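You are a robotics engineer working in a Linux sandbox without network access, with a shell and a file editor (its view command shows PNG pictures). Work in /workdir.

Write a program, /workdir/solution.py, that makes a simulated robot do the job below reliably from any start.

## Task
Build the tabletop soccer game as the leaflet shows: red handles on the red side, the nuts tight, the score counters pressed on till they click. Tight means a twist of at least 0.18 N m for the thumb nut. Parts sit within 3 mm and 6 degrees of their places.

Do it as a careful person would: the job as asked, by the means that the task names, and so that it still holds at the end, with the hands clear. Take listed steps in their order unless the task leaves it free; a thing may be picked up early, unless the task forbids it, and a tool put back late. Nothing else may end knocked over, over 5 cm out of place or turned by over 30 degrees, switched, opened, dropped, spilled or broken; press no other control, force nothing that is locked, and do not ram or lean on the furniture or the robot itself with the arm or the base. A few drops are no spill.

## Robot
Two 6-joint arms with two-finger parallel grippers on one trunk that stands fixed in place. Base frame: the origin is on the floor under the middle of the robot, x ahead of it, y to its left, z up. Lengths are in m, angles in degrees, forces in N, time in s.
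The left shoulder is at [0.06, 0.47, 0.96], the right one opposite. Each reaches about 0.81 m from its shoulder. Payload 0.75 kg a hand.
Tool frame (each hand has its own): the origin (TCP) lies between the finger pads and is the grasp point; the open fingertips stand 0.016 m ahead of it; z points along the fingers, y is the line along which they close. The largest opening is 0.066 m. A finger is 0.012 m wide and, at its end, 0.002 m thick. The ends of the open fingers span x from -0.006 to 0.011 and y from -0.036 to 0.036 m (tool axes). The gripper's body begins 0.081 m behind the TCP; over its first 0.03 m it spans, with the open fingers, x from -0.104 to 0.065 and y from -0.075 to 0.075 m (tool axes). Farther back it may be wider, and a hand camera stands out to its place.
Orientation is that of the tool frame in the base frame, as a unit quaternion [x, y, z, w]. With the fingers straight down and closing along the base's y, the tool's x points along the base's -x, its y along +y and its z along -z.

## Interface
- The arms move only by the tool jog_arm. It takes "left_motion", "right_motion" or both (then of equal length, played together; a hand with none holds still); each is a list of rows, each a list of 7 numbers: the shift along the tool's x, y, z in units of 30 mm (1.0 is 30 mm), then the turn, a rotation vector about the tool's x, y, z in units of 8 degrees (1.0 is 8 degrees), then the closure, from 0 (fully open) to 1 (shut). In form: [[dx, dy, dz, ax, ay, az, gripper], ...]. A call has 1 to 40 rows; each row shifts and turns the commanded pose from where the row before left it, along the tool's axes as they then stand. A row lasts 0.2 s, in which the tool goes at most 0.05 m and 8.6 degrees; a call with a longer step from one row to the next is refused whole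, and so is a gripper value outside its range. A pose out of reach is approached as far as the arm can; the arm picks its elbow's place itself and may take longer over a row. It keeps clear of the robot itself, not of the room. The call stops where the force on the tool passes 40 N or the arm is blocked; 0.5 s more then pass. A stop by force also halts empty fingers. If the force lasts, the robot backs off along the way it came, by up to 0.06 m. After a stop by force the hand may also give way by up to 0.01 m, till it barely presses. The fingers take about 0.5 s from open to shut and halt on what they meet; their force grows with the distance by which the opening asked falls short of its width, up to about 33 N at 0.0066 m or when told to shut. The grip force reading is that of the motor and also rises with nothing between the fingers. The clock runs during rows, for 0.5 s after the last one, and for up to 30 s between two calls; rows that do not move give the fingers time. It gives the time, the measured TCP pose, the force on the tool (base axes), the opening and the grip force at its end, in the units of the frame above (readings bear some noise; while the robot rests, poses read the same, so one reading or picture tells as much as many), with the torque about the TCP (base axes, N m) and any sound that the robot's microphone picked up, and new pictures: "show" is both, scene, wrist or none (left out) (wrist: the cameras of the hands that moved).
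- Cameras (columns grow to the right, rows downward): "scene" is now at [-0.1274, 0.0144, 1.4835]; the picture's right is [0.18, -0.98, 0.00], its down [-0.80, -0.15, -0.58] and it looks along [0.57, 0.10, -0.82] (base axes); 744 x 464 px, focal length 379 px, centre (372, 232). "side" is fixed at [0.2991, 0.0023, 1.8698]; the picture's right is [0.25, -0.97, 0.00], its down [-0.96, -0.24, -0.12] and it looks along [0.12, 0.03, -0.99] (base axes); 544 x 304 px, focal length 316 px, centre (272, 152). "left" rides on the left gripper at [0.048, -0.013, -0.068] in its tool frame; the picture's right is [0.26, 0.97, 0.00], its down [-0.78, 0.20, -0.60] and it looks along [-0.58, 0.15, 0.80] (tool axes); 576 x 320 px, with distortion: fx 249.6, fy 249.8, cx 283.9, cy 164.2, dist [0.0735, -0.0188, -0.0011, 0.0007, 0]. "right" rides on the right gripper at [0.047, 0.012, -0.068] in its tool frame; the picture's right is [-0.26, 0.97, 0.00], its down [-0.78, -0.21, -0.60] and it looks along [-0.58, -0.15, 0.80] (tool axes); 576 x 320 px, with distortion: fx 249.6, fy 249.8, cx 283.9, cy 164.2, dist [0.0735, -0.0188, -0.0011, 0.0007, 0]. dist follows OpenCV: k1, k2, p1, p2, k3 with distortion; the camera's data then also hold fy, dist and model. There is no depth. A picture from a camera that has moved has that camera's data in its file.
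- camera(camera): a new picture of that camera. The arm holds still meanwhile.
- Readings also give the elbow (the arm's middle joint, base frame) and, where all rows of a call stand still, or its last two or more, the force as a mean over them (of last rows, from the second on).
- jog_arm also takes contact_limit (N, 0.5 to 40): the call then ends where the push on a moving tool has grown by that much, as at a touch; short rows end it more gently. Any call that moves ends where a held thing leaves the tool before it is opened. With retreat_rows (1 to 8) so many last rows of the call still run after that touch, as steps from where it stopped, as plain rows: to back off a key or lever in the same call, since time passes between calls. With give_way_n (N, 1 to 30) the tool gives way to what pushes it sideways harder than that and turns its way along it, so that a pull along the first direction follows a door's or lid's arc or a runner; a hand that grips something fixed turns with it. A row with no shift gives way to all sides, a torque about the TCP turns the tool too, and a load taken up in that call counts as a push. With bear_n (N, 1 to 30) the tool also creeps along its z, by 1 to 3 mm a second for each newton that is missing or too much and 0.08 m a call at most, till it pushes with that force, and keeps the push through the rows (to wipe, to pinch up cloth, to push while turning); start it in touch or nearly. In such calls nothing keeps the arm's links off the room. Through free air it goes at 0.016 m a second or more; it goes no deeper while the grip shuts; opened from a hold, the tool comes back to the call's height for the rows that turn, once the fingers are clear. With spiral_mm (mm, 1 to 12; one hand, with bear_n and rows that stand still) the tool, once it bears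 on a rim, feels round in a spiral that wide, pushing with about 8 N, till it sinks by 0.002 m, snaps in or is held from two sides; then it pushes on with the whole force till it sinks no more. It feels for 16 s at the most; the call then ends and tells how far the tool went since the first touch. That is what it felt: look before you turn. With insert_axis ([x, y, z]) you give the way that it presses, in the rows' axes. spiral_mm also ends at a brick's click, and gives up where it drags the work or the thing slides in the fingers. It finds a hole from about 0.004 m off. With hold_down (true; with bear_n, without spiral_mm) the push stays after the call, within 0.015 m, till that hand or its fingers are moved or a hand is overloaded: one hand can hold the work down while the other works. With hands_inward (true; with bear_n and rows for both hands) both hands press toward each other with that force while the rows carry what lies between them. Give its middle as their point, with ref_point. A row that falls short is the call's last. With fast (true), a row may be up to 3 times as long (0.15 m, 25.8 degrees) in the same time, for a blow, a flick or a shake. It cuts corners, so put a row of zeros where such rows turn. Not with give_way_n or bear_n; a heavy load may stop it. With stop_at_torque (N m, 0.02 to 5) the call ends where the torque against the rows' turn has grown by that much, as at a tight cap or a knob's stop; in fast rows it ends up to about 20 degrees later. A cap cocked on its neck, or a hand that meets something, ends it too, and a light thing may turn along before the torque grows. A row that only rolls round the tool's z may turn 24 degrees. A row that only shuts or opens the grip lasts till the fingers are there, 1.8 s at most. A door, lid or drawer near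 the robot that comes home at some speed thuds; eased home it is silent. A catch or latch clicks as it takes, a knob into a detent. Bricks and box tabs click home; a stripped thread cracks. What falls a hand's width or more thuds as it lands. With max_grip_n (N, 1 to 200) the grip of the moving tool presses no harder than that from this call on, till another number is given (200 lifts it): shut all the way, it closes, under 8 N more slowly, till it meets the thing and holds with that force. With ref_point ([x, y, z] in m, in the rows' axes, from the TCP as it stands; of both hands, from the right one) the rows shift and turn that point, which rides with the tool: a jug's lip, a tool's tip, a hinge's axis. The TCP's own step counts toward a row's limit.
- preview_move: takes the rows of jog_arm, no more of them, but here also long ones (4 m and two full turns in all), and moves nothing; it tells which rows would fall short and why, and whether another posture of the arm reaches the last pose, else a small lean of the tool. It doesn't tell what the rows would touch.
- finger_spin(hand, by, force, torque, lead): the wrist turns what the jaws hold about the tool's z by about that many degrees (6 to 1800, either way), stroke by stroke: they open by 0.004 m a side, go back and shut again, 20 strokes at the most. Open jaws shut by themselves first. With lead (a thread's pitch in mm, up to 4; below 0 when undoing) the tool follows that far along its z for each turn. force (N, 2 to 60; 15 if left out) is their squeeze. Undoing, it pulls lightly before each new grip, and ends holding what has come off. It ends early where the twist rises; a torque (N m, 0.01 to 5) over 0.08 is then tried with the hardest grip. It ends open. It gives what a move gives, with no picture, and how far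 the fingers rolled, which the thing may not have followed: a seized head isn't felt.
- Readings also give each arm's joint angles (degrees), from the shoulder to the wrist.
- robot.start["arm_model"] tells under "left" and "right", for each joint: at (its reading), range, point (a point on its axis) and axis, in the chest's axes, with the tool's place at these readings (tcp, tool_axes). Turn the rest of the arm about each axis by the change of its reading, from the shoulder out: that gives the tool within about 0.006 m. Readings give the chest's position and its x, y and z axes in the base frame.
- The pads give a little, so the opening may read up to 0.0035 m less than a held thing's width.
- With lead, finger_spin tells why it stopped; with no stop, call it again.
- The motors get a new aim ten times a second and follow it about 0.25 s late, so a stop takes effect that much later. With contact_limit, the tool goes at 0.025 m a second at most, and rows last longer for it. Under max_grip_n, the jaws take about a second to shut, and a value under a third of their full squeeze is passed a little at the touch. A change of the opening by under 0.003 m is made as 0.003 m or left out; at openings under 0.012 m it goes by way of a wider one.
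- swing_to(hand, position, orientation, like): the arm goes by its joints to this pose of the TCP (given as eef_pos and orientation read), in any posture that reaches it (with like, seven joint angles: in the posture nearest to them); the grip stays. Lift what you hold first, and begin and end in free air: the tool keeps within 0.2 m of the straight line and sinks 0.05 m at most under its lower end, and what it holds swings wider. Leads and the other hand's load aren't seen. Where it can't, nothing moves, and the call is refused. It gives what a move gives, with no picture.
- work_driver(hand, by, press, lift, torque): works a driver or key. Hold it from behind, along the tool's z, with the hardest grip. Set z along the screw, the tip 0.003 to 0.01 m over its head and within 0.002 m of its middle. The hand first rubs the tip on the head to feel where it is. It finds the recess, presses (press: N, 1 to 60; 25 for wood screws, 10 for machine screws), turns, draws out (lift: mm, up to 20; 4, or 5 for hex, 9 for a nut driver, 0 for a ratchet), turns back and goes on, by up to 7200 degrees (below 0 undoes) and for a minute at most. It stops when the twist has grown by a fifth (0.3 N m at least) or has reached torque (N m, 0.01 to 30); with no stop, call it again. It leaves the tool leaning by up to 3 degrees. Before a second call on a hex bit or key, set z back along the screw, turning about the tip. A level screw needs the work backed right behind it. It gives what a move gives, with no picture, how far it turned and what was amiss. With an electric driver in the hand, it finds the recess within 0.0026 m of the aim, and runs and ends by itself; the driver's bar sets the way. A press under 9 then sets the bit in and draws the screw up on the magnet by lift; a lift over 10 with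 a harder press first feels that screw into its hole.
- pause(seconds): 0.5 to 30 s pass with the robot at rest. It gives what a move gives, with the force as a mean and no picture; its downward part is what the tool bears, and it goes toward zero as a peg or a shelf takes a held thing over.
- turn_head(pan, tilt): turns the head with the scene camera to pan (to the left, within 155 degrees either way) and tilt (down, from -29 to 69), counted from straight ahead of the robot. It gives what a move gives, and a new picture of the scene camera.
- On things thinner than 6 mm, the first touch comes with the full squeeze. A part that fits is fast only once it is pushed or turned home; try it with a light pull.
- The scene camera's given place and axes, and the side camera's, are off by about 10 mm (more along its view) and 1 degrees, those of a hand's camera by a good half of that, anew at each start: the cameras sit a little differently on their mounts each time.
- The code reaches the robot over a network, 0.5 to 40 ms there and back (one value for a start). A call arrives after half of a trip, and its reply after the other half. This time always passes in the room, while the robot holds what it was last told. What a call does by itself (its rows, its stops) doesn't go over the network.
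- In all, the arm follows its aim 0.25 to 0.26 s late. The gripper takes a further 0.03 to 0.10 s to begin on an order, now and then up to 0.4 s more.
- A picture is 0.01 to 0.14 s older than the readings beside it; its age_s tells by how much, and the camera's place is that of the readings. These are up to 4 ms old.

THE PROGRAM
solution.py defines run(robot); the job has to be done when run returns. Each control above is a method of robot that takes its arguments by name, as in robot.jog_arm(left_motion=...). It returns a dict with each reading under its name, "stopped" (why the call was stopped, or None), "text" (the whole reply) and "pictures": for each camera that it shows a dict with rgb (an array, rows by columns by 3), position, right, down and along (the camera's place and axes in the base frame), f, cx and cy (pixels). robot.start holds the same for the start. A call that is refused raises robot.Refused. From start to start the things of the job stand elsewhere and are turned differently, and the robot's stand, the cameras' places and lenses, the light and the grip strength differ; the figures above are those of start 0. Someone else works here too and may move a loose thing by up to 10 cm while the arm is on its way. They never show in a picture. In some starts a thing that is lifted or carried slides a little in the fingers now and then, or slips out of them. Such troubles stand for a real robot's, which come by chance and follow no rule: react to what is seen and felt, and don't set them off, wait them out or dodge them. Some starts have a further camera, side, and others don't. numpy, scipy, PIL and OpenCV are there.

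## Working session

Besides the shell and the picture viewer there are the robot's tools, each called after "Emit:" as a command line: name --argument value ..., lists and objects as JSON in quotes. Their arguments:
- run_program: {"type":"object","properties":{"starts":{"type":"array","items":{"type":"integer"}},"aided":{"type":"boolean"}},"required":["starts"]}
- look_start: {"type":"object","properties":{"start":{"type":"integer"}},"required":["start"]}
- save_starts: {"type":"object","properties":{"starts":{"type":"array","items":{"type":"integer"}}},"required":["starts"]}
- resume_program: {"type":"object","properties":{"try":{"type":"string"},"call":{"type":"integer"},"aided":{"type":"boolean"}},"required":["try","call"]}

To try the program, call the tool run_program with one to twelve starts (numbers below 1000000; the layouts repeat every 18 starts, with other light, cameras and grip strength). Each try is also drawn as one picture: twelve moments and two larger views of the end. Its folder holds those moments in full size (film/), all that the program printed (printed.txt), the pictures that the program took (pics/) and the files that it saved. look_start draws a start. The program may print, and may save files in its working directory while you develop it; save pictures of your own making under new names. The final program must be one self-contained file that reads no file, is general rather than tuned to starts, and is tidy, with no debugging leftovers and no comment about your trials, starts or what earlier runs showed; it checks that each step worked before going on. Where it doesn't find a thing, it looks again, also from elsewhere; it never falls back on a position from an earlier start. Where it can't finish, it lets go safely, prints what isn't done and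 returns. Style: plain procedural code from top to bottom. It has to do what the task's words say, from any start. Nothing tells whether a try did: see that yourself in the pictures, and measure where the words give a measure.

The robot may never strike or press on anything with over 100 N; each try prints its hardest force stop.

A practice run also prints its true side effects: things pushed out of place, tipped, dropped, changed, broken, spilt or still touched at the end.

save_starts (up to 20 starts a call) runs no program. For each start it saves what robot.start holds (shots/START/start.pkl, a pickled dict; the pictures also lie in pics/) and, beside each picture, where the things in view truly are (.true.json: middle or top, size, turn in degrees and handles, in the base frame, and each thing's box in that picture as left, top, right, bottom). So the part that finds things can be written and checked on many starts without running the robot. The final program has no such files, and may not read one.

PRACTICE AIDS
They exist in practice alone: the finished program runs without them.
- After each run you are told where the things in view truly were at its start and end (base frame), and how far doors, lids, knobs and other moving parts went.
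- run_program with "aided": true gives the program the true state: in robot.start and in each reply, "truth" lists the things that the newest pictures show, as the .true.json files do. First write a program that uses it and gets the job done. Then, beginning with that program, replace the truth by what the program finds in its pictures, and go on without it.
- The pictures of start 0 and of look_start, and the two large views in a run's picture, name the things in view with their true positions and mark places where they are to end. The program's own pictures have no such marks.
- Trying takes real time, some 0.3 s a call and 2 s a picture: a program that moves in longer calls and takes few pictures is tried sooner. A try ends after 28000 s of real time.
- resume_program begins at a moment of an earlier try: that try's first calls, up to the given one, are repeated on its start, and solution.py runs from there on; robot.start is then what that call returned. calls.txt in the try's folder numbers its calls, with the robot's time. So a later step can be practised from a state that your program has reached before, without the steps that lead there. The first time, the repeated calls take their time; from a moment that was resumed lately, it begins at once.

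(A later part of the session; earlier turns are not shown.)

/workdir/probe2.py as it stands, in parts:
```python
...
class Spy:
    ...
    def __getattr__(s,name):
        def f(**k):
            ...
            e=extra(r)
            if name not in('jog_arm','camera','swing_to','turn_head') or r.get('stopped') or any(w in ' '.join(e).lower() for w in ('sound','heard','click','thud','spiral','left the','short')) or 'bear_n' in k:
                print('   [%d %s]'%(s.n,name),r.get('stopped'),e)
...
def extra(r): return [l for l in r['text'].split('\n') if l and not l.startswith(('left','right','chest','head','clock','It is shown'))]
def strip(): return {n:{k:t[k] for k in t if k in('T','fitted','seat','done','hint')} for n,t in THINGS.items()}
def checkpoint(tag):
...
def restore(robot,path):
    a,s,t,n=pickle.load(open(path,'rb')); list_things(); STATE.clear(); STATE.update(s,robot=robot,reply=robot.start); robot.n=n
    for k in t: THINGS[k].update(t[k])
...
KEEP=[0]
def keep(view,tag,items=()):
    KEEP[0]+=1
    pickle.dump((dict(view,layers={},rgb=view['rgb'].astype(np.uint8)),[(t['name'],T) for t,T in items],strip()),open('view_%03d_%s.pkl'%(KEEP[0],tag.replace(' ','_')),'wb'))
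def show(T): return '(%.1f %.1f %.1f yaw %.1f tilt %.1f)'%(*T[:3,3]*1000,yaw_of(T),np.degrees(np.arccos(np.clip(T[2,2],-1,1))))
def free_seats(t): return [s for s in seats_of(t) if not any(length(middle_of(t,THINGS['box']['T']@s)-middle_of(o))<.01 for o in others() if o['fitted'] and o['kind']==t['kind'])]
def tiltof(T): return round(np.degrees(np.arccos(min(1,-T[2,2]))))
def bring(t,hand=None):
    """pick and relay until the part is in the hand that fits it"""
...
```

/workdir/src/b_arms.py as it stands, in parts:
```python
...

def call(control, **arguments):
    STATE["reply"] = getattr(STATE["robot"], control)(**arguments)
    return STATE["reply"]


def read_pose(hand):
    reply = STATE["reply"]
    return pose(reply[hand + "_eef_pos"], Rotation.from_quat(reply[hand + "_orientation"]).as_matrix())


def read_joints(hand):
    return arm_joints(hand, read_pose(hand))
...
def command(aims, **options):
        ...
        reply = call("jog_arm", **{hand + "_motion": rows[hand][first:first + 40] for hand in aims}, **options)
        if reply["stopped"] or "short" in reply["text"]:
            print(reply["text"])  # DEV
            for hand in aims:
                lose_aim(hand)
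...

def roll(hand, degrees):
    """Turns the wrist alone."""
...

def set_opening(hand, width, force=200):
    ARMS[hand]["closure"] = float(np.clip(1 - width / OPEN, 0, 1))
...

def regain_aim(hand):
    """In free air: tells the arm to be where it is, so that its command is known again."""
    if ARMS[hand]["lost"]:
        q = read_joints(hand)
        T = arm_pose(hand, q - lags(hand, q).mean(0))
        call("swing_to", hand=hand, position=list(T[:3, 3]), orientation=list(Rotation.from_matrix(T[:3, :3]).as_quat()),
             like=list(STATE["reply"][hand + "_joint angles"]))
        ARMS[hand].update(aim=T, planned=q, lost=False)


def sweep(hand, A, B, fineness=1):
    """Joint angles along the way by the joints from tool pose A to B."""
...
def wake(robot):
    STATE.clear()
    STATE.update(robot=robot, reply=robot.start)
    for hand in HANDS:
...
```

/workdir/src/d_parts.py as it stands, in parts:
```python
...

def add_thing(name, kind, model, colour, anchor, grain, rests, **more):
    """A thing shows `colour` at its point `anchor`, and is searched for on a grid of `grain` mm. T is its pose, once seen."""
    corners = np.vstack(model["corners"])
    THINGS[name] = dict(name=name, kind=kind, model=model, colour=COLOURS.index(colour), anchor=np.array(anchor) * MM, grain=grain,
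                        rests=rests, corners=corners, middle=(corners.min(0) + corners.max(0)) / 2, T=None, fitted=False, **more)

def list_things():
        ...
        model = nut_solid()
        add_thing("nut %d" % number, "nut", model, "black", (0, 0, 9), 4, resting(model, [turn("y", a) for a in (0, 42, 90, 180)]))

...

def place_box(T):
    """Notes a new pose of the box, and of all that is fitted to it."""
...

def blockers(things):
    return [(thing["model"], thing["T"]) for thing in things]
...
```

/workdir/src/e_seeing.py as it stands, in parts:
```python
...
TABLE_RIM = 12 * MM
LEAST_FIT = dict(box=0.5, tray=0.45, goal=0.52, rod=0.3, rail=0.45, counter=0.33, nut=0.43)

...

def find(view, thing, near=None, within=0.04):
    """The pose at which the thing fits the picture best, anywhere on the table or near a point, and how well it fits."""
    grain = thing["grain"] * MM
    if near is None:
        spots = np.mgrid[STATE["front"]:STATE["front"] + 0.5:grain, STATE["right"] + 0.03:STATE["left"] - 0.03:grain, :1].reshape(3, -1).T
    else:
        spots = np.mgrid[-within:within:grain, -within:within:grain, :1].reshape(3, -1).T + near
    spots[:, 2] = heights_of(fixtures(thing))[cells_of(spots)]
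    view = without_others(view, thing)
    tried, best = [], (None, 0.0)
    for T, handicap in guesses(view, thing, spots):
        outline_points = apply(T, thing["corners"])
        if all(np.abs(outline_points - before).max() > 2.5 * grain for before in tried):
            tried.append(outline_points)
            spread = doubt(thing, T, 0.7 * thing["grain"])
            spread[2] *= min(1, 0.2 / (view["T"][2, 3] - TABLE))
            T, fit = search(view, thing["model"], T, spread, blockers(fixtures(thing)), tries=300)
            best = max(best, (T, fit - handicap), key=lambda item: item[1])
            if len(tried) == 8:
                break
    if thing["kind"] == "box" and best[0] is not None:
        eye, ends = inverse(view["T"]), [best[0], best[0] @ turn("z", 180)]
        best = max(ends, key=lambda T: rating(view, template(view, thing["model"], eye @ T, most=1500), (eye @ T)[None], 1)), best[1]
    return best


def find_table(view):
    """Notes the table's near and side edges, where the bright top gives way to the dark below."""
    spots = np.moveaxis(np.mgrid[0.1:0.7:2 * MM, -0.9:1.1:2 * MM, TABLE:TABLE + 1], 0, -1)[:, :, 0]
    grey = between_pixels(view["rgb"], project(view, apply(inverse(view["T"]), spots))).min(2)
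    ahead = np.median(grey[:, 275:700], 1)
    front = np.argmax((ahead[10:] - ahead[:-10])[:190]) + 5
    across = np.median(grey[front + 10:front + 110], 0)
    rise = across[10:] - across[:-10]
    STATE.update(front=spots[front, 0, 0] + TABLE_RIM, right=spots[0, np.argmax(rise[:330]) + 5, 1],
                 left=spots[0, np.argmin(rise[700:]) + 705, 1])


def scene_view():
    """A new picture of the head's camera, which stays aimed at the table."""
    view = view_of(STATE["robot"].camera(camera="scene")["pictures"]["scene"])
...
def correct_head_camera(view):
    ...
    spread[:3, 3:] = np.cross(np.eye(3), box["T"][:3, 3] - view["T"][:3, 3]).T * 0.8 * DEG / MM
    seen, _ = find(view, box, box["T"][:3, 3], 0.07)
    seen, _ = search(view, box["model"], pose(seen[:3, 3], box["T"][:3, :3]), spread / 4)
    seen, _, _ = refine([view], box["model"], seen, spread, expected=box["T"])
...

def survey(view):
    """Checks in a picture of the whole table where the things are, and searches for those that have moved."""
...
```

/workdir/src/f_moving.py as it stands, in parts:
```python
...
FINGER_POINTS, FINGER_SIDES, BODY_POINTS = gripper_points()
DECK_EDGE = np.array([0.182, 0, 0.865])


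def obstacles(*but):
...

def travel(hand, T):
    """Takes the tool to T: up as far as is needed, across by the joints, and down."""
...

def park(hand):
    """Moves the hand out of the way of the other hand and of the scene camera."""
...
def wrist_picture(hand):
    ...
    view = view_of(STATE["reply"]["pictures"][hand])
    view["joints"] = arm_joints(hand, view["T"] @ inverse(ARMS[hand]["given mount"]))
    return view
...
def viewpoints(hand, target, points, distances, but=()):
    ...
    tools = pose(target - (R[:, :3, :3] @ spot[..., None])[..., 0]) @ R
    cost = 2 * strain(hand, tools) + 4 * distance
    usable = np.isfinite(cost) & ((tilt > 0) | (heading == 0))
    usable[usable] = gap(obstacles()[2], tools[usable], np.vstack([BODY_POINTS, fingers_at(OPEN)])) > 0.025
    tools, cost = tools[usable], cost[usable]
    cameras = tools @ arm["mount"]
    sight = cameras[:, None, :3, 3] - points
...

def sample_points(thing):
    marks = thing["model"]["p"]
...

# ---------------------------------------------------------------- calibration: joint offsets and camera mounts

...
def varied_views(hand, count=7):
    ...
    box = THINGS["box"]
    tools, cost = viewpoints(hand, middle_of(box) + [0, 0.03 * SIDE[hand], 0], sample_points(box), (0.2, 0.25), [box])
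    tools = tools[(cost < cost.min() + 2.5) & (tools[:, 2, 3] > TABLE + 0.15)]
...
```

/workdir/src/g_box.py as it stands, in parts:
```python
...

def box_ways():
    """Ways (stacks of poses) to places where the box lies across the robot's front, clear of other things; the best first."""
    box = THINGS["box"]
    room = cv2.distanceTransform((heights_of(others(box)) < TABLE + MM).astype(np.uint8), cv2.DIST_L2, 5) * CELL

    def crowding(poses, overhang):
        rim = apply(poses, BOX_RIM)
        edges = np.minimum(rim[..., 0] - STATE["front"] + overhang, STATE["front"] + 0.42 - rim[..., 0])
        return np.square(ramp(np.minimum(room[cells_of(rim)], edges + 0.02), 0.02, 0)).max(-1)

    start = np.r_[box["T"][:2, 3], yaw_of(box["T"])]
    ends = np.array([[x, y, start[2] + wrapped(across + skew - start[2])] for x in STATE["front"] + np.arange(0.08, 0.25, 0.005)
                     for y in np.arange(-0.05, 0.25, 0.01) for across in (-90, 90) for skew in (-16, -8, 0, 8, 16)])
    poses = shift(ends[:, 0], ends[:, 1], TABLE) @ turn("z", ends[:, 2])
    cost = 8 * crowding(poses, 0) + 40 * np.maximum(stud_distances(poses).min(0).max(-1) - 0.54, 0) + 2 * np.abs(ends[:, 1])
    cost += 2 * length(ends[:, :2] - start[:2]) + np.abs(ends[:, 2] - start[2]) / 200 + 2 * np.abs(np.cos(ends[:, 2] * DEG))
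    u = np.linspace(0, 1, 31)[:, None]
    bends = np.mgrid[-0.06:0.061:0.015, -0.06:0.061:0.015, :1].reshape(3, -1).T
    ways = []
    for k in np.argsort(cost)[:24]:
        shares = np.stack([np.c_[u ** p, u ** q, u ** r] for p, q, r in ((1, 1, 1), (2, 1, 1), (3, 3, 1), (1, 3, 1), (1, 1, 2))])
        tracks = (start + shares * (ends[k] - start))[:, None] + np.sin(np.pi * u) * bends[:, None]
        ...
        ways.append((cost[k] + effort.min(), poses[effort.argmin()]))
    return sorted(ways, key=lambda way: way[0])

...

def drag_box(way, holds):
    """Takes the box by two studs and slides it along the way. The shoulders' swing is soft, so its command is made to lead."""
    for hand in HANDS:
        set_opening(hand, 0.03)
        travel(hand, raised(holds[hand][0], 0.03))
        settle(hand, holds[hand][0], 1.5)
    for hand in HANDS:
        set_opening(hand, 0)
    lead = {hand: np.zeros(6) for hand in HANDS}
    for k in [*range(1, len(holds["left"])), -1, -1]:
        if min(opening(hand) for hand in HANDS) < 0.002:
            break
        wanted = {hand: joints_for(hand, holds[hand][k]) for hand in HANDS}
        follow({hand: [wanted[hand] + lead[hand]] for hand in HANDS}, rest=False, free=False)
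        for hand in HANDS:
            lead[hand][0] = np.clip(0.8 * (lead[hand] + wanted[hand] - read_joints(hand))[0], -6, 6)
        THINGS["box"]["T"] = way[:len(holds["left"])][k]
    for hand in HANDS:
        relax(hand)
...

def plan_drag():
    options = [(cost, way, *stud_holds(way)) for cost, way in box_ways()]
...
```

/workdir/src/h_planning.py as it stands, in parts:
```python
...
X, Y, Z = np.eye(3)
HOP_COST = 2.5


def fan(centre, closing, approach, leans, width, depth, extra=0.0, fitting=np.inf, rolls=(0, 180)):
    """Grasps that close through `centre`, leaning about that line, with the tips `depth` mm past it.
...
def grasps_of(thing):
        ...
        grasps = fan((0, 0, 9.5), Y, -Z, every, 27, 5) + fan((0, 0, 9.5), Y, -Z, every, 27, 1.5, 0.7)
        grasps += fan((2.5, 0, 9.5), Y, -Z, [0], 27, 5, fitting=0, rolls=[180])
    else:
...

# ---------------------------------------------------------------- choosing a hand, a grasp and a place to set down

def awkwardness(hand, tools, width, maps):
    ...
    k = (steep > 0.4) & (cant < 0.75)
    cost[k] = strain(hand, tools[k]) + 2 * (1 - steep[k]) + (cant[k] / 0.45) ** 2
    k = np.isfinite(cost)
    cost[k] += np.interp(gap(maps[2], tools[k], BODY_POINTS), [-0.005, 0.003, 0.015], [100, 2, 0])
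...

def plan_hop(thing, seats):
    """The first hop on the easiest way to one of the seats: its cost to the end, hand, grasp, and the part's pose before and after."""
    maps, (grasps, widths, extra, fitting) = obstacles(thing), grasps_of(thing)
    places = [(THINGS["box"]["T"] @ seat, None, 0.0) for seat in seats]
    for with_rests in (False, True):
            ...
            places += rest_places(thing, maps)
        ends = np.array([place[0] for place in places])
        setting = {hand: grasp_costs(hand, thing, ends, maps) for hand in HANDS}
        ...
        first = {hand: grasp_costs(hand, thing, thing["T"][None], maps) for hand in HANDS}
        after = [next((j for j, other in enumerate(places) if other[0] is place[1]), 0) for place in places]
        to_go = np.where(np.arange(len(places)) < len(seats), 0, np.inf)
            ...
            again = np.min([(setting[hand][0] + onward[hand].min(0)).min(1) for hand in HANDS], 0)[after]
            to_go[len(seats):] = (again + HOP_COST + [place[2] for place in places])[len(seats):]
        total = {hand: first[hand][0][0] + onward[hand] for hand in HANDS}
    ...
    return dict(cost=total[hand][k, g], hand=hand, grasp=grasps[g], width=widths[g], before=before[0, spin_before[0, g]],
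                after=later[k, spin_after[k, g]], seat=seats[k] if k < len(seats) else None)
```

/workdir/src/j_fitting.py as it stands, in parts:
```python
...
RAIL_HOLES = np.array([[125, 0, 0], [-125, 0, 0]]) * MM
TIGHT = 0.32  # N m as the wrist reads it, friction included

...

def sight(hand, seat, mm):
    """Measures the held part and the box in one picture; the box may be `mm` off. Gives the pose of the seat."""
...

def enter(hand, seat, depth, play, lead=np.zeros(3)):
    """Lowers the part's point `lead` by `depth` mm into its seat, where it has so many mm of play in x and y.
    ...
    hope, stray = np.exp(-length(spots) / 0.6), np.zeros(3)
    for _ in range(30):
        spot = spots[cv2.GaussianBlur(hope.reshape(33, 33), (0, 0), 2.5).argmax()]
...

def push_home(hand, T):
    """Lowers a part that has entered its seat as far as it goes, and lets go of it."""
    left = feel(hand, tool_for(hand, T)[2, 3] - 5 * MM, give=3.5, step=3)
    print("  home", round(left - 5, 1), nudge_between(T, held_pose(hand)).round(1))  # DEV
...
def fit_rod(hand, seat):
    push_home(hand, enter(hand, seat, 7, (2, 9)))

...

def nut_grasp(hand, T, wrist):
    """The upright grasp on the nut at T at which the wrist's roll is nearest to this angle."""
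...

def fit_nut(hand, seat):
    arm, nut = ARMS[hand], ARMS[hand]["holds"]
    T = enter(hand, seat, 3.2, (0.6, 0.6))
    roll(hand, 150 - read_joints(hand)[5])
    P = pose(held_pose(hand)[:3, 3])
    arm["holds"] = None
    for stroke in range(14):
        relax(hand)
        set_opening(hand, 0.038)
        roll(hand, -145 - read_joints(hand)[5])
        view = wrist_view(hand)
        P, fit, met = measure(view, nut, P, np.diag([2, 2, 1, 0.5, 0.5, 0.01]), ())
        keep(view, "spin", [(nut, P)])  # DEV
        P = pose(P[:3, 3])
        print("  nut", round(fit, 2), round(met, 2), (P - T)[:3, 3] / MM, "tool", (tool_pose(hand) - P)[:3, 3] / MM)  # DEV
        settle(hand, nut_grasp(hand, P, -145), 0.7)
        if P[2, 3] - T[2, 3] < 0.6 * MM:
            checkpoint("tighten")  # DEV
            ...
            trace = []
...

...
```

View /workdir/v/v.png

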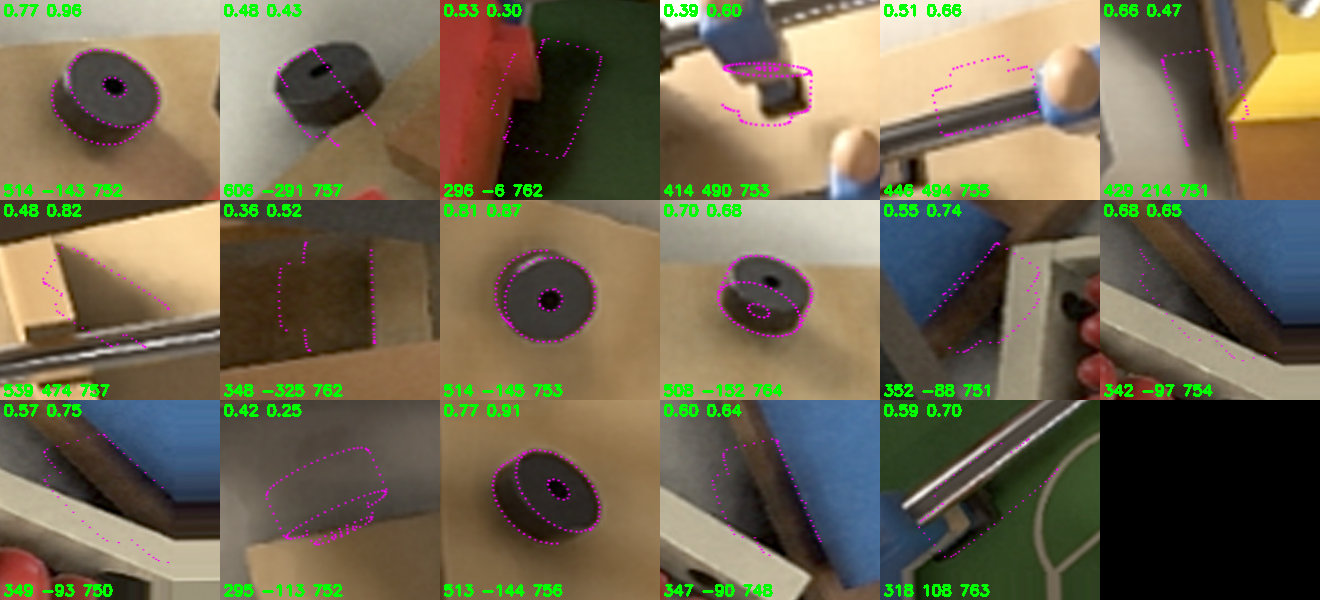

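```bash
cd /workdir; cp -r src old/src_before_loop; python - <<'E'
import re
def sub(path,old,new,count=1):
    s=open(path).read(); assert old in s,(path,old); open(path,'w').write(s.replace(old,new,count))
def cut(path,start,end,new):
    s=open(path).read(); a=s.index(start); b=len(s) if end is None else s.index(end,a); open(path,'w').write(s[:a]+new+s[b:])

# ---- arms
p='src/b_arms.py'
cut(p,'def call(control','def read_pose','''def call(control, **arguments):
    """Works one of the robot's controls, and keeps its reply and what was heard. Mishaps raise RuntimeError."""
    try:
        STATE["reply"] = getattr(STATE["robot"], control)(**arguments)
    except STATE["robot"].Refused as refusal:
        raise RuntimeError("%s was refused: %s" % (control, refusal))
    STATE["heard"] += "".join(line for line in STATE["reply"]["text"].splitlines() if line.startswith("heard"))
    return STATE["reply"]


''')
sub(p,'''            print(reply["text"])  # DEV
''','''            print([l for l in reply["text"].splitlines() if "short" in l or "stop" in l or "force" in l or "eef" in l])  # DEV
''')
sub(p,'''        if reply["stopped"] or "short" in reply["text"]:''','''        if reply["stopped"] or "short by" in reply["text"]:''')
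cut(p,'def roll(hand','def set_opening','''def roll(hand, degrees, wait=0):
    """Turns the wrist alone, and holds still for `wait` rows."""
    arm = ARMS[hand]
    angles = [*np.linspace(0, degrees, int(abs(degrees) / 90) + 2)[1:]] + [degrees] * wait
    command({hand: arm["aim"] @ turn("z", angles)})
    arm["planned"] = arm["planned"] + [0, 0, 0, 0, 0, degrees]


''')
cut(p,'def regain_aim','def sweep','''def regain_aim(hand):
    """Tells the arm to be where it is, so that its command is known again."""
    if ARMS[hand]["lost"]:
        lose_aim(hand)
        T, ARMS[hand]["lost"] = ARMS[hand]["aim"], False
        call("swing_to", hand=hand, position=list(T[:3, 3]), orientation=list(Rotation.from_matrix(T[:3, :3]).as_quat()),
             like=list(STATE["reply"][hand + "_joint angles"]))


''')
sub(p,'STATE.update(robot=robot, reply=robot.start)','STATE.update(robot=robot, reply=robot.start, heard="", front=0.4, letdowns=[])')

# ---- parts
p='src/d_parts.py'
sub(p,'T=None, fitted=False, **more)','T=None,\n                        checked=False, fast=False, fitted=False, misses=0)')
sub(p,'grain, rests, **more):','grain, rests):')
sub(p,'''T is its pose, once seen."""''','''T is its pose, once seen.
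    It is `checked` once a hand's camera has seen it there, `fast` when tight or clicked home, and `fitted` when its step is done."""''')
sub(p,'for a in (0, 42, 90, 180)','for a in (0, 22, 42, 90, 180)')
cut(p,'def place_box','def blockers','''def place(thing, T):
    """Notes a new pose of the thing (None: it is lost). What is fitted to the box goes along with it."""
    thing["T"] = T
    if thing["kind"] == "box":
        for part in THINGS.values():
            if part["fitted"]:
                part["T"] = None if T is None else T @ part["seat"]


''')

# ---- seeing
p='src/e_seeing.py'
sub(p,'''LEAST_FIT = dict(box=0.5, tray=0.45, goal=0.52, rod=0.3, rail=0.45, counter=0.33, nut=0.43)''','''LEAST_FIT = dict(box=0.4, tray=0.45, goal=0.52, rod=0.3, rail=0.45, counter=0.33, nut=0.43)  # in the head's camera
LEAST_SCORE = dict(box=1.05, tray=0.9, goal=1.2, rod=1.0, rail=1.2, counter=1.0, nut=1.36)   # in a hand's camera''')
cut(p,'def find(view','def find_table','''def find(view, thing, near=None, within=0.04):
    """Poses at which the thing fits the picture, anywhere on the table or near a point, each with its fit; the best first."""
    grain, eye = thing["grain"] * MM, inverse(view["T"])
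    spots = np.mgrid[STATE["front"]:STATE["front"] + 0.5:grain, STATE["right"] + 0.03:STATE["left"] - 0.03:grain, :1].reshape(3, -1).T
    spots[:, 2] = heights_of(fixtures(thing))[cells_of(spots)]
    if near is not None:
        spots = spots[length((spots - near)[:, :2]) < within]
    spots = spots[in_sight(view, apply(eye, spots + UP * 0.02), ())]
    if not len(spots):
        return []
    view = without_others(view, thing)
    tried, found = [], []
    for T, handicap in guesses(view, thing, spots):
        outline_points = apply(T, thing["corners"])
        if len(tried) < 8 and all(np.abs(outline_points - before).max() > 2.5 * grain for before in tried):
            tried.append(outline_points)
            spread = doubt(thing, T, 0.7 * thing["grain"])
            spread[2] *= min(1, 0.2 / (view["T"][2, 3] - TABLE))
            T, fit = search(view, thing["model"], T, spread, blockers(fixtures(thing)), tries=300)
            found.append((T, fit - handicap))
    found.sort(key=lambda item: -item[1])
    if thing["kind"] == "box" and found and found[0][1] > 0:
        T, fit = found[0]
        ends = sorted([T, T @ turn("z", 180)], key=lambda T: -match(view, thing["model"], T, (), 1500))
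        found = [(T, fit) for T in ends]
    return found


def match(view, model, T, hiding, most=400):
    """How well the solid at T fits the picture."""
    eye = inverse(view["T"])
    pattern = template(view, model, eye @ T, [(m, eye @ B) for m, B in hiding], most)
    return 0.0 if pattern is None else float(rating(view, pattern, (eye @ T)[None], 1)[0])


def measure(view, thing, T, spread, hiding, widths=(0.6, 1, 1, 1, 1.5, 2, 3)):
    """The thing's pose near T by a close picture, and a score: the fit plus the share of its edges that are met."""
    model, random, results = thing["model"], np.random.default_rng(0), []
    for width in (0, *widths):
        wider = spread * max(width, 1)
        start = search(view, model, nudged(T, 0.6 * width * spread @ random.standard_normal(6)), wider, hiding)[0] if width else T
        found, met, _ = refine([view], model, start, wider, hiding, expected=T)
        score, surprise = match(view, model, found, hiding) + met, length(np.linalg.solve(spread, nudge_between(T, found)))
        results.append((score - 0.02 * surprise, found, score))
    return max(results, key=lambda result: result[0])[1:]


def least_score(thing):
    """What a close picture has to score. The bar sinks for a thing that keeps being missed."""
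    return LEAST_SCORE[thing["kind"]] - 0.04 * min(thing["misses"], 5)


def sample_points(thing, T):
    marks = thing["model"]["p"]
    return apply(T, marks[np.linspace(0, len(marks) - 1, 24).astype(int)])


def share_shown(view, thing, T):
    """The share of the thing at T that the picture shows from near enough."""
    eye = inverse(view["T"])
    points = apply(eye, sample_points(thing, T))
    hiding = [(other["model"], eye @ other["T"]) for other in others(thing) if thing["kind"] not in ("box", "tray")]
    return np.mean(in_sight(view, points, hiding) & (length(points) < 0.3 + length(thing["corners"] - thing["middle"]).max()))


def is_another(view, thing, T):
    """Whether what is seen at T is rather another part of the same kind."""
    for other in THINGS.values():
        if other is not thing and other["kind"] == thing["kind"] and other["colour"] == thing["colour"]:
            if other["checked"] and other["T"] is not None and length(middle_of(other) - middle_of(thing, T)) < 0.013:
                return True
            if thing["kind"] == "rod" and match(view, other["model"], T, ()) > match(view, thing["model"], T, ()) + 0.03:
                return True
    return False


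def recognise(view, thing, near, within):
    """Measures the thing where it was, or else searches the close picture round a point. Notes it if it is there; gives the score."""
    hiding, results = blockers(others(thing)), [(None, 0.0)]
    enough = 0.25 if thing["kind"] in ("box", "tray") else 0.65

    def consider(T, mm, widths):
        spread = doubt(thing, T, mm)
        if thing["kind"] == "tray":
            T, spread = levelled(T), np.diag([mm, mm, 0.5, 0.2, 0.2, 0.3 * mm])
        T, score = measure(view, thing, T, spread, hiding, widths)
        if not is_another(view, thing, T):
            results.append((T, score - max(enough - share_shown(view, thing, T), 0)))

    if thing["T"] is not None:
        consider(thing["T"], 2 if thing["checked"] else 5, (1, 2))
    if not thing["checked"] or results[-1][1] < least_score(thing) + 0.1:
        if thing["kind"] == "tray" and thing["T"] is not None:
            consider(thing["T"] @ turn("z", 180), 5, (1, 2))
        else:
            for T, _ in find(view, thing, near, within):
                consider(T, 2, (1,))
    T, score = max(results, key=lambda result: result[1])
    if score > least_score(thing):
        if not thing["checked"] or length(middle_of(thing, T) - middle_of(thing)) > 0.005: print("    seen", thing["name"], round(score, 2), show(T), "" if thing["T"] is None else ((middle_of(thing, T) - middle_of(thing)) / MM).round())  # DEV
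        place(thing, T)
        thing["checked"] = True
    return score


def forget(thing):
    print("    forget", thing["name"])  # DEV
    place(thing, None)
    thing["checked"] = False


def take_in(view, *but):
    """Brings what is known up to date with a close picture: things that it should show, and things that are missing."""
    centre = on_plane(view, [view["K"][0, 2], 100], TABLE)
    for thing in THINGS.values():
        if thing["fitted"] or any(thing is other for other in but):
            continue
        if thing["T"] is not None and share_shown(view, thing, thing["T"]) > (0.3 if is_fixture(thing) else 0.7):
            score = recognise(view, thing, apply(thing["T"], thing["anchor"]), 0.035)
            if score < least_score(thing) - 0.25 and not is_fixture(thing):
                forget(thing)
        if thing["T"] is None:
            recognise(view, thing, centre, 0.18)


''')
sub(p,'''    seen, _ = find(view, box, box["T"][:3, 3], 0.07)
''','''    seen, _ = (find(view, box, box["T"][:3, 3], 0.07) or [(box["T"], 0)])[0]
''')
cut(p,'def survey',None,'''def survey(view, things):
    """Searches a picture of the whole table for these things."""
    for thing in things:
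        forget(thing) if thing["T"] is not None else None
        for T, fit in find(view, thing)[:1]:
            if fit > LEAST_FIT[thing["kind"]]:
                place(thing, levelled(T) if is_fixture(thing) else T)
''')
sub(p,'''        forget(thing) if thing["T"] is not None else None
''','''        forget(thing)
''')
sub(p,'''    print("    forget", thing["name"])  # DEV''','''    if thing["T"] is not None: print("    forget", thing["name"], show(thing["T"]))  # DEV''')

# ---- moving
p='src/f_moving.py'
cut(p,'def travel(hand','def park(','''def letdown_cost(tools):
    """Makes poses dear that are close to one at which something has gone wrong."""
    cost = np.zeros(len(tools))
    for T in STATE["letdowns"]:
        cost += 2 * (length(tools[:, :3, 3] - T[:3, 3]) < 0.04) * ((tools[:, :3, :3] * T[:3, :3]).sum((1, 2)) > 2.8)
    return cost


def travel(hand, T):
    """Takes the tool to T: up as far as is needed, across by the joints, and down. Loads go low, empty hands high."""
    arm, here, wide = ARMS[hand], tool_pose(hand), obstacles()[2]
    points = np.vstack([BODY_POINTS, fingers_at(opening(hand))])
    if arm["holds"] is None:
        wide = np.maximum(wide, OVER_PARTS)
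    else:
        points = np.vstack([points, apply(arm["grip"], arm["holds"]["model"]["p"][::12])])
    routes = []
    for level in np.arange(min(here[2, 3], T[2, 3]), max(here[2, 3], T[2, 3], 1.0) + 0.01, 0.01):
        A, B = raised(here, max(level - here[2, 3], 0)), raised(T, max(level - T[2, 3], 0))
        across = sweep(hand, A, B)
        routes.append((min(gap(wide, arm_pose(hand, sweep(hand, A, B, 3)), points).min(), 0.018), -level, A, across, B))
    _, _, A, across, B = max(routes, key=lambda route: route[:2])
    arm["bound for"] = T
    follow({hand: np.vstack([joints_for(hand, line(here, A, 0.02)), across - arm["offsets"], joints_for(hand, line(B, T, 0.02))])})


''')
sub(p,'''DECK_EDGE = np.array([0.182, 0, 0.865])
''','''DECK_EDGE = np.array([0.182, 0, 0.865])
OVER_PARTS = TABLE + 0.075
''')
sub(p,'''    view["joints"] = arm_joints(hand, view["T"] @ inverse(ARMS[hand]["given mount"]))''','''    view["joints"] = read_joints(hand)''')
sub(p,'''    cost = 2 * strain(hand, tools) + 4 * distance
''','''    cost = 2 * strain(hand, tools) + 4 * distance + letdown_cost(tools)
''')
sub(p,'''gap(obstacles()[2], tools[usable], np.vstack([BODY_POINTS, fingers_at(OPEN)])) > 0.025
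    tools, cost = tools[usable], cost[usable]
''','''gap(np.maximum(obstacles()[2], OVER_PARTS), tools[usable], np.vstack([BODY_POINTS, fingers_at(OPEN)])) > 0.02
    tools, cost = tools[usable], cost[usable]
    if not len(tools):
        return np.eye(4)[None], np.array([np.inf])
''')
cut(p,'def sample_points','# ---------------------------------------------------------------- calibration','''def look_at(points, distance, but=()):
    """A picture of the points, from about this far, by the hand that sees them best."""
    options = {hand: viewpoints(hand, points.mean(0), points, distance + np.array([0, 0.04, 0.08]), but) for hand in HANDS}
    hand = min(HANDS, key=lambda hand: options[hand][1].min())
    tools, cost = options[hand]
    if not np.isfinite(cost.min()):
        return None
    park(other_hand(hand))
    travel(hand, tools[cost.argmin()])
    set_opening(hand, OPEN)
    return wrist_view(hand)


def look_for(thing):
    """Takes a close look at where the thing was last seen, and another from elsewhere if it doesn't show. True if it is found."""
    for within in (0.035, 0.14):
        near, size = apply(thing["T"], thing["anchor"]), length(thing["corners"] - thing["middle"]).max()
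        view = look_at(sample_points(thing, thing["T"]), 0.16 + 0.5 * size + 0.4 * (within - 0.035), [thing])
        if view is None:
            break
        score = recognise(view, thing, near, within)
        print("look", thing["name"], round(score, 2), show(thing["T"]))  # DEV
        take_in(view, thing)
        keep(view, "look " + thing["name"], [(t, t["T"]) for t in others()])  # DEV
        if score > least_score(thing):
            return True
        STATE["letdowns"].append(view["tool"])
    forget(thing)
    return False


def locate(thing):
    """Finds the thing with a hand's camera: where it was, where the head's camera sees it, or anywhere on the table."""
    last = middle_of(thing) if thing["T"] is not None else np.array([STATE["front"] + 0.2, -0.25, TABLE])
    if thing["T"] is not None and look_for(thing):
        return True
    for hand in HANDS:
        park(hand)
    survey(scene_view(), [thing])
    if thing["T"] is not None and look_for(thing):
        return True
    thing["misses"] += 1
    spots = np.mgrid[0.06:0.4:0.15, STATE["right"] + 0.12:STATE["left"] - 0.08:0.17, :1].reshape(3, -1).T + [STATE["front"], 0, TABLE]
    for spot in sorted(spots, key=lambda spot: length(spot - last)):
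        view = look_at(spot + block(-60, 60, -70, 70, 15, 16) * MM, 0.22)
        if view is not None:
            take_in(view)
            keep(view, "sweep " + thing["name"], [(t, t["T"]) for t in others()])  # DEV
            if thing["T"] is not None and look_for(thing):
                return True
    return False


''')
sub(p,'''sample_points(box), (0.2, 0.25), [box])''','''sample_points(box, box["T"]), (0.2, 0.25), [box])''')

# ---- box
p='src/g_box.py'
cut(p,'def box_ways','    u = np.linspace(0, 1, 31)','''def box_ways():
    """Ways (stacks of poses) to places where the box lies across the robot's front, clear of other things.
    There are none if it lies well enough already."""
    box = THINGS["box"]
    around = [thing for thing in others(box) if not thing["fitted"]]
    room = cv2.distanceTransform((heights_of(around) < TABLE + MM).astype(np.uint8), cv2.DIST_L2, 5) * CELL

    def crowding(poses, overhang):
        rim = apply(poses, BOX_RIM)
        edges = np.minimum(rim[..., 0] - STATE["front"] + overhang, STATE["front"] + 0.42 - rim[..., 0])
        return np.square(ramp(np.minimum(room[cells_of(rim)], edges + 0.02), 0.02, 0)).max(-1)

    start = np.r_[box["T"][:2, 3], yaw_of(box["T"])]
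    ends = np.array([start] + [[x, y, start[2] + wrapped(across + skew - start[2])] for x in STATE["front"] + np.arange(0.08, 0.25, 0.005)
                               for y in np.arange(-0.05, 0.25, 0.01) for across in (-90, 90) for skew in (-16, -8, 0, 8, 16)])
    poses = shift(ends[:, 0], ends[:, 1], TABLE) @ turn("z", ends[:, 2])
    cost = 40 * np.maximum(stud_distances(poses).min(0).max(-1) - 0.54, 0) + 2 * np.abs(ends[:, 1]) + 2 * np.abs(np.cos(ends[:, 2] * DEG))
    cost[1:] += 8 * crowding(poses[1:], 0) + 2 * length(ends[1:, :2] - start[:2]) + np.abs(ends[1:, 2] - start[2]) / 200
    if cost[0] < cost.min() + 0.5:
        return []
''')
sub(p,'''    for k in np.argsort(cost)[:24]:''','''    for k in np.argsort(cost[1:])[:24] + 1:''')
sub(p,'''    return sorted(ways, key=lambda way: way[0])''','''    return ways''')
cut(p,'def drag_box','    lead = {hand','''def drag_box(way, holds):
    """Takes the box by two studs and slides it along the way. The shoulders' swing is soft, so its command is made to lead."""
    box = THINGS["box"]
    for hand in HANDS:
        set_opening(hand, 0.03)
        travel(hand, raised(holds[hand][0], 0.03))
    for hand in HANDS:
        T, score = measure(wrist_view(hand), box, box["T"], np.diag([3, 3, 1.5, 0.4, 0.4, 1]), blockers(others(box)))
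        moved = (apply(T, STUDS) - apply(box["T"], STUDS))[length(apply(box["T"], STUDS) - holds[hand][0, :3, 3]).argmin()]
        print("  stud", hand, round(score, 2), moved / MM)  # DEV
        if score < least_score(box) - 0.15 or length(moved) > 0.008:
            raise RuntimeError("the box isn't where it was")
        settle(hand, pose(moved) @ holds[hand][0], 1.5)
    for hand in HANDS:
        set_opening(hand, 0)
''')
sub(p,'''        THINGS["box"]["T"] = way[:len(holds["left"])][k]
''','''        place(box, way[:len(holds["left"])][k])
        box["checked"] = False
''')
cut(p,'def plan_drag',None,'''def bring_box():
    """One drag of the box toward a place where the hands can turn a nut on every stud. True if it is there already."""
    if not locate(THINGS["box"]):
        raise RuntimeError("the box isn't to be seen")
    place(THINGS["box"], levelled(THINGS["box"]["T"]))
    options = [(cost, way, *stud_holds(way)) for cost, way in box_ways()]
    if not options:
        return True
    _, way, _, holds = min(options, key=lambda option: option[0] + 0.3 * option[2])
    print("drag to", show(way[-1]), len(holds["left"]), "reach %.3f" % stud_distances(way[-1]).min(0).max())  # DEV
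    for hand in HANDS:
        park(hand)
    drag_box(way, holds)
    return False
''')

# ---- planning
p='src/h_planning.py'
sub(p,'''        grasps += fan((2.5, 0, 9.5), Y, -Z, [0], 27, 5, fitting=0, rolls=[180])''','''        grasps += [g for lean in range(-20, 21, 5) for g in fan((0, 0, 9.5), Y, -Z, [lean], 27, 5, fitting=(lean / 15) ** 2)]''')
sub(p,'''+ (cant[k] / 0.45) ** 2
''','''+ (cant[k] / 0.45) ** 2 + letdown_cost(tools[k])
''')
sub(p,'''# ---------------------------------------------------------------- choosing a hand''','''def free_seats(thing):
    taken = [other["seat"] for other in THINGS.values() if other["fitted"] and other["kind"] == thing["kind"]]
    return [seat for seat in seats_of(thing) if not any(np.allclose(seat, other) for other in taken)]


def seating(thing):
    """The free seat that the part is nearest to, and how far (mm) the part is from it: across, and above."""
    points, options = np.array(KEY_POINTS[thing["kind"]]) * MM, []
    for seat in free_seats(thing):
        for miss in (apply(thing["T"], points) - apply(THINGS["box"]["T"] @ seat @ symmetries_of(thing), points)) / MM:
            options.append((length(miss).max(), seat, length(miss[:, :2]).max(), miss[np.abs(miss[:, 2]).argmax(), 2]))
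    return min(options, key=lambda option: option[0])[1:]


# ---------------------------------------------------------------- choosing a hand''')
sub(p,'''HOP_COST = 2.5
''','''HOP_COST = 2.5
KEY_POINTS = dict(goal=[(6, 35, 58), (6, -35, 58), (35, 0, 60)], rod=[(0, 81, 0), (0, -81, 0), (0, 0, -3)], rail=[(125, 0, 6), (-125, 0, 6)],
                  nut=[(0, 0, 4), (0, 0, 15)], counter=[(0, 17, 5), (0, -17, 5), (0, 0, 20)])
''')
sub(p,'''def plan_hop(thing, seats):
    """The first hop on the easiest way to one of the seats: its cost to the end, hand, grasp, and the part's pose before and after."""
    maps, (grasps, widths, extra, fitting) = obstacles(thing), grasps_of(thing)
''','''def plan_hop(thing):
    """The first hop on the easiest way to a free seat: its cost to the end, hand, grasp, and the part's pose before and after."""
    maps, seats, (grasps, widths, extra, fitting) = obstacles(thing), free_seats(thing), grasps_of(thing)
''')
sub(p,'''after=later[k, spin_after[k, g]], seat=seats[k] if k < len(seats) else None)''','''after=later[k, spin_after[k, g]], last=k < len(seats))''')
s=open(p).read()
s=s.replace('other[0] is place[1]), 0) for place in places]','other[0] is end[1]), 0) for end in places]').replace('[place[0] for place in places]','[end[0] for end in places]').replace('[place[2] for place in places]','[end[2] for end in places]')
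open(p,'w').write(s)
E
cat > src/i_handling.py <<'E'


# ---------------------------------------------------------------- picking up and setting down

PADS = np.array([2.5, 0, 12]) * MM


def headroom(tool, width, least):
    """The tool's pose raised till the fingers are clear of everything."""
    clearance = gap(obstacles()[1], tool[None], fingers_at(width))[0]
    return raised(tool, max(least, 0.008 - clearance))


def finger_room(thing, tool, width):
    """The opening at which the fingers pass the part and its neighbours best."""
    heights = obstacles(thing)[1]
    openings = np.minimum(width + np.array([0.02, 0.016, 0.012, 0.008]), OPEN)
    return max(openings, key=lambda opened: min(round(gap(heights, tool[None], fingers_at(opened))[0], 3), 0))


def pick(thing, hop):
    """Looks once more from close above the part, takes hold of it and lifts it."""
    hand, grasp, width = hop["hand"], hop["grasp"], hop["width"]
    park(other_hand(hand))
    set_opening(hand, OPEN)
    travel(hand, headroom(hop["before"] @ grasp, OPEN, 0.025))
    view = wrist_view(hand)
    T, score = measure(view, thing, hop["before"], doubt(thing, hop["before"], 2), blockers(others(thing)))
    print("  hover", round(score, 2), nudge_between(hop["before"], T).round(1))  # DEV
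    keep(view, "hover " + thing["name"], [(thing, T)])  # DEV
    if score < least_score(thing) - 0.1:
        raise RuntimeError("it isn't where it was")
    thing["T"], tool = T, T @ grasp
    opened = finger_room(thing, tool, width)
    set_opening(hand, opened)
    settle(hand, headroom(tool, opened, 0.012), 1)
    glide(hand, tool, 4 * MM, free=False)
    print("  down", nudge_between(tool, tool_pose(hand)).round(1), STATE["reply"][hand + "_ft_force"])  # DEV
    if (tool_pose(hand) - tool)[2, 3] > 4.5 * MM:
        raise RuntimeError("the fingers don't get down beside it")
    ARMS[hand]["grip"] = inverse(tool_pose(hand)) @ T
    ARMS[hand]["grip"][1, 3] = inverse(grasp)[1, 3]
    set_opening(hand, 0)
    print("  shut", opening(hand), STATE["reply"][hand + "_ft_force"])  # DEV
    if abs(opening(hand) - width + 0.001) > 0.003:
        raise RuntimeError("the fingers haven't closed on it")
    ARMS[hand]["holds"], thing["T"] = thing, None
    glide(hand, raised(tool_pose(hand), 0.025), 6 * MM)


def look_in_hand(hand, view):
    """Measures how the part sits between the fingers."""
    arm, thing = ARMS[hand], ARMS[hand]["holds"]
    expected = view["tool"] @ arm["grip"]
    spread = np.kron(np.eye(2), view["tool"][:3, :3])
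    spread[:3, 3:] = np.cross(view["tool"][:3, :3].T, expected[:3, 3] - apply(view["tool"], PADS)).T * DEG / MM
    T, score = measure(view, thing, expected, spread * [2, 0.5, 2, 1, 3, 0.8], ())
    print("  in hand", round(score, 2), nudge_between(arm["grip"], inverse(view["tool"]) @ T).round(1), end="")  # DEV
    keep(view, "hand " + thing["name"], [(thing, T)])  # DEV
    if score < least_score(thing) - 0.2 or opening(hand) < 0.003:
        return False
    arm["grip"] = inverse(view["tool"]) @ T
    return True


def tool_for(hand, T):
    """The tool's pose that puts the held part at T."""
    return T @ inverse(ARMS[hand]["grip"])


def let_go(hand, T):
    """Opens the fingers a little, so that the part stays at T, and draws them up."""
    arm, thing = ARMS[hand], ARMS[hand]["holds"]
    relax(hand)
    opened = finger_room(thing, tool_pose(hand), opening(hand))
    arm["holds"], thing["T"] = None, T
    set_opening(hand, opened)
    glide(hand, headroom(tool_pose(hand), opened, 0.02), 6 * MM)


def set_down(hand, T):
    """Sets the part down at a resting place."""
    travel(hand, tool_for(hand, raised(T, 0.015)))
    look_in_hand(hand, wrist_view(hand))
    settle(hand, tool_for(hand, raised(T, 5 * MM)), 1)
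    left = feel(hand, tool_for(hand, T)[2, 3] - 4 * MM, give=2, step=1.5)
    print("  set down", round(left, 1))  # DEV
    let_go(hand, T)


def put_aside(hand):
    """Sets the held part down wherever that is easiest."""
    thing, maps = ARMS[hand]["holds"], obstacles()
    poses = (np.array([end[1] for end in rest_places(thing, maps)])[:, None] @ symmetries_of(thing)).reshape(-1, 4, 4)
    cost = awkwardness(hand, tool_for(hand, poses), opening(hand), maps) + 3 * length(poses[:, :3, 3] - tool_pose(hand)[:3, 3])
    if np.isfinite(cost.min()):
        return set_down(hand, poses[cost.argmin()])
    feel(hand, TABLE, give=3, step=3)
    let_go(hand, held_pose(hand))


def free_hand(hand):
    """After a mishap: sets down what the hand still holds, or notes where it may have fallen, and draws the hand clear."""
    arm, thing = ARMS[hand], ARMS[hand]["holds"]
    regain_aim(hand)
    if thing is not None:
        thing["checked"] = False
        set_opening(hand, 0)
        if opening(hand) > 0.003:
            return put_aside(hand)
        T = held_pose(hand)
        arm["holds"], thing["T"] = None, raised(T, -gap(heights_of(others()), T[None], thing["corners"])[0])
    relax(hand)
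    set_opening(hand, opening(hand) + 0.01)
    glide(hand, headroom(tool_pose(hand), OPEN, 0), 6 * MM)
E
python - <<'E'
def sub(path,old,new,count=1):
    s=open(path).read(); assert old in s,(path,old); open(path,'w').write(s.replace(old,new,count))
def cut(path,start,end,new):
    s=open(path).read(); a=s.index(start); b=len(s) if end is None else s.index(end,a); open(path,'w').write(s[:a]+new+s[b:])
p='/workdir/src/j_fitting.py'
sub(p,'TIGHT = 0.32  # N m as the wrist reads it, friction included','TIGHT = 0.27  # N m beyond the wrist\'s own friction: half as much again as is asked for')
cut(p,'def sight(hand','def enter(hand','''def sight_box(view, mm):
    """Measures the box, which may be `mm` off, in a picture from close above it."""
    box = THINGS["box"]
    T, score = measure(view, box, box["T"], np.diag([mm, mm, 0.5 * mm, 0.15 * mm, 0.15 * mm, 0.3 * mm]), blockers(others(box)))
    print("  box", round(score, 2), nudge_between(box["T"], T).round(1))  # DEV
    keep(view, "box", [(box, T)])  # DEV
    if score < least_score(box) - 0.15:
        box["checked"] = False
        raise RuntimeError("the box isn't where it was")
    place(box, T)
    return T


def sight(hand, seat, mm):
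    """Measures the held part and the box in one picture. Gives the pose of the seat."""
    thing, view = ARMS[hand]["holds"], wrist_view(hand)
    if not look_in_hand(hand, view):
        raise RuntimeError("it has slipped in the fingers")
    view = past_part(hand, view)
    T = sight_box(view, mm)
    if thing["kind"] == "counter":
        goal = THINGS[thing["name"].replace("counter", "goal")]
        G, score = measure(view, goal, goal["T"], np.diag([1, 1, 0.5, 0.2, 0.2, 0.5]) * mm / 2, blockers(fixtures(goal)))
        print("  goal", round(score, 2), nudge_between(goal["T"], G).round(1))  # DEV
        goal.update(T=G, seat=inverse(T) @ G)
        T = G @ inverse(seats_of(goal)[0])
    return T @ seat


def line_up(hand, seat):
    """Holds the part over its seat and measures both. Gives the pose of the seat."""
    entry = ENTRY[ARMS[hand]["holds"]["kind"]]
    travel(hand, tool_for(hand, raised(THINGS["box"]["T"] @ seat, entry + 0.045)))
    glide(hand, tool_for(hand, raised(sight(hand, seat, 3), entry + 0.02)))
    return sight(hand, seat, 1.5)


''')
sub(p,'for _ in range(30):','for _ in range(20):')
sub(p,'''def push_home(hand, T):''','''def push_home(hand, T, give=3.5):''')
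sub(p,'''- 5 * MM, give=3.5, step=3)''','''- 5 * MM, give, step=give - 0.5)''')
sub(p,'''push_home(hand, enter(hand, seat, 7, (2, 9)))''','''push_home(hand, enter(hand, seat, 7, (2, 9)), 2)''')
cut(p,'def nut_grasp',None,'''def fit_nut(hand, seat):
    """Stands the nut on its stud."""
    enter(hand, seat, 1.5, (0.6, 0.6))
    let_go(hand, held_pose(hand))


def nut_hold(T):
    """The hand, and its pose round the nut at T with the wrist half-way, that leans least to reach it."""
    leans, options = np.arange(0, 31.0), []
    for hand in HANDS:
        outward = T[:3, 3] - shoulder(hand)
        middles = T[:3, 3] + UP * (9.5 + np.maximum(17 * np.sin(leans * DEG) - 1.5, 0))[:, None] * MM
        tools = pose(middles) @ pointing(np.arctan2(outward[1], outward[0]) / DEG, leans) @ shift(z=-11 * MM)
        cost = strain(hand, tools) + (leans / 12) ** 2 + length(outward)
        options.append((cost.min(), hand, tools[cost.argmin()]))
    return min(options, key=lambda option: option[0])[1:]


def twist(hand):
    return STATE["reply"][hand + "_wrist_torque"][2]


def tighten(hand):
    """Twists the nut with the hardest grip, a little at a time. True if it is tight, False if it still runs freely."""
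    roll(hand, 3, 5)
    idle, twists = twist(hand), []
    set_opening(hand, 0)
    while len(twists) < 20 and max(twists, default=0) < TIGHT and (len(twists) < 4 or twists[-1] > 0.08):
        roll(hand, 2, 5)
        twists.append(twist(hand) - idle)
    print("  tighten", idle, np.round(twists, 2), opening(hand))  # DEV
    relax(hand)
    set_opening(hand, 0.036)
    return sorted(twists)[-1] > TIGHT or sorted(twists)[-4] > 0.8 * TIGHT


def screw_down(nut):
    """Runs the nut down its stud with light strokes of the wrist, and tightens it once it is seated."""
    hand, tool = nut_hold(nut["T"])
    park(other_hand(hand))
    travel(hand, raised(tool, 0.03))
    set_opening(hand, 0.036)
    heights = []
    while len(heights) < 16 and not nut["fast"]:
        view = wrist_view(hand)
        sight_box(view, 2)
        T, score = measure(view, nut, nut["T"], np.diag([2, 2, 1, 1, 1, 0.01]), (), (1, 2))
        keep(view, "spin", [(nut, T)])  # DEV
        if score < least_score(nut) - 0.25:
            raise RuntimeError("it isn't on its stud")
        nut["T"] = T
        _, across, above = seating(nut)
        heights.append(above)
        print("  nut", round(score, 2), "across %.1f above %.1f" % (across, above), "lean", tiltof(tool), "tool", (tool_pose(hand) - nut_hold(T)[1])[:3, 3] / MM)  # DEV
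        stalled = len(heights) > 3 and heights[-4] - above < 0.7
        if across > 4 or (stalled and above > 4.5):
            raise RuntimeError("it doesn't take the thread")
        settle(hand, nut_hold(T)[1], 0.7)
        if above < 0.8 or stalled:
            nut["fast"] = tighten(hand)
        if not nut["fast"]:
            roll(hand, -150 - read_joints(hand)[5])
            set_opening(hand, 0, 5)
            follow({hand: [joints_for(hand, raised(tool_pose(hand), -1.5 * MM))]}, rest=False, free=False)
            roll(hand, 150 - read_joints(hand)[5])
            print("    stroke", STATE["reply"][hand + "_grasp_force"], opening(hand), STATE["reply"][hand + "_ft_force"], twist(hand), (tool_pose(hand) - nut_hold(T)[1])[:3, 3] / MM)  # DEV
            relax(hand)
            set_opening(hand, 0.036)
            roll(hand, -read_joints(hand)[5])
    glide(hand, raised(tool_pose(hand), 0.03), 6 * MM)


def press(hand, counter, step):
    """Pushes down on the counter, harder and harder, until it is heard to click."""
    start = tool_pose(hand)
    ARMS[hand]["planned"] = read_joints(hand)
    try:
        for down in np.arange(step, 40, step):
            if "snap" not in STATE["heard"] and STATE["reply"][hand + "_ft_force"][2] < 36:
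                follow({hand: [joints_for(hand, raised(start, -down * MM))]}, rest=False, free=False)
                print("    press", down, STATE["reply"][hand + "_ft_force"], ((tool_pose(hand) - start)[:3, 3] / MM).round(1))  # DEV
    except RuntimeError:
        regain_aim(hand)
    counter["fast"] = "snap" in STATE["heard"]


def fit_counter(hand, seat):
    STATE["heard"] = ""
    T = enter(hand, seat, 2, (0.6, 0.6))
    press(hand, ARMS[hand]["holds"], 2)
    let_go(hand, T)


def press_on(counter):
    """Presses a counter that stands on its pegs home from above, with the fingertips astride its beads."""
    tools = np.array([G for G, *_ in fan((0, 0, 26.5), X, -Z, range(-20, 21, 5), 0, 0)])
    hand = min(HANDS, key=lambda hand: length(middle_of(counter) - shoulder(hand)))
    tool = counter["T"] @ tools[awkwardness(hand, counter["T"] @ tools, 0, obstacles(counter)).argmin()]
    park(other_hand(hand))
    travel(hand, raised(tool, 0.02))
    set_opening(hand, 0.006)
    settle(hand, raised(tool, 4 * MM))
    STATE["heard"] = ""
    press(hand, counter, 4)
    relax(hand)
    glide(hand, raised(tool_pose(hand), 0.025), 6 * MM)


FITTERS = dict(goal=fit_goal, rod=fit_rod, rail=fit_rail, nut=fit_nut, counter=fit_counter)
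''')
E
cat > src/k_job.py <<'E'


# ---------------------------------------------------------------- the job

STEPS = [("red goal", "blue goal"), ("red keeper rod", "blue keeper rod"), ("red striker rod", "blue striker rod"),
         ("rail 1", "rail 2"), ("nut 1", "nut 2", "nut 3", "nut 4"), ("red counter", "blue counter")]


def persist(title, step, *arguments, times=14):
    """Repeats a step until it says that it is done, freeing the hands after each mishap. False if it never does."""
    STATE["letdowns"], mishap = [], False
    for _ in range(times):
        try:
            for hand in HANDS if mishap else ():
                free_hand(hand)
            mishap = False
            if step(*arguments):
                return True
        except RuntimeError as trouble:
            print("%s: %s" % (title, trouble))
            STATE["letdowns"] += [arm.pop("bound for") for arm in ARMS.values() if "bound for" in arm]
            mishap = True
    return False


def get_bearings():
    """Finds the table and the box, calibrates the hands on it, and sees roughly where everything else is."""
    for hand in HANDS:
        park(hand)
    call("turn_head", pan=5, tilt=50)
    view = scene_view()
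    find_table(view)
    survey(view, [THINGS["box"]])
    if THINGS["box"]["T"] is None or not calibrate():
        return False
    view = scene_view()
    correct_head_camera(view)
    find_table(view)
    survey(view, list(THINGS.values())[1:])
    return True


def take_stock():
    """Takes a close look at every part, so that the box is not dragged into one."""
    parts = [THINGS[name] for names in STEPS for name in names]
    for part in parts:
        if part["T"] is not None and not part["checked"]:
            look_for(part)
    for part in parts:
        if not part["checked"]:
            locate(part)
    return True


def advance(part):
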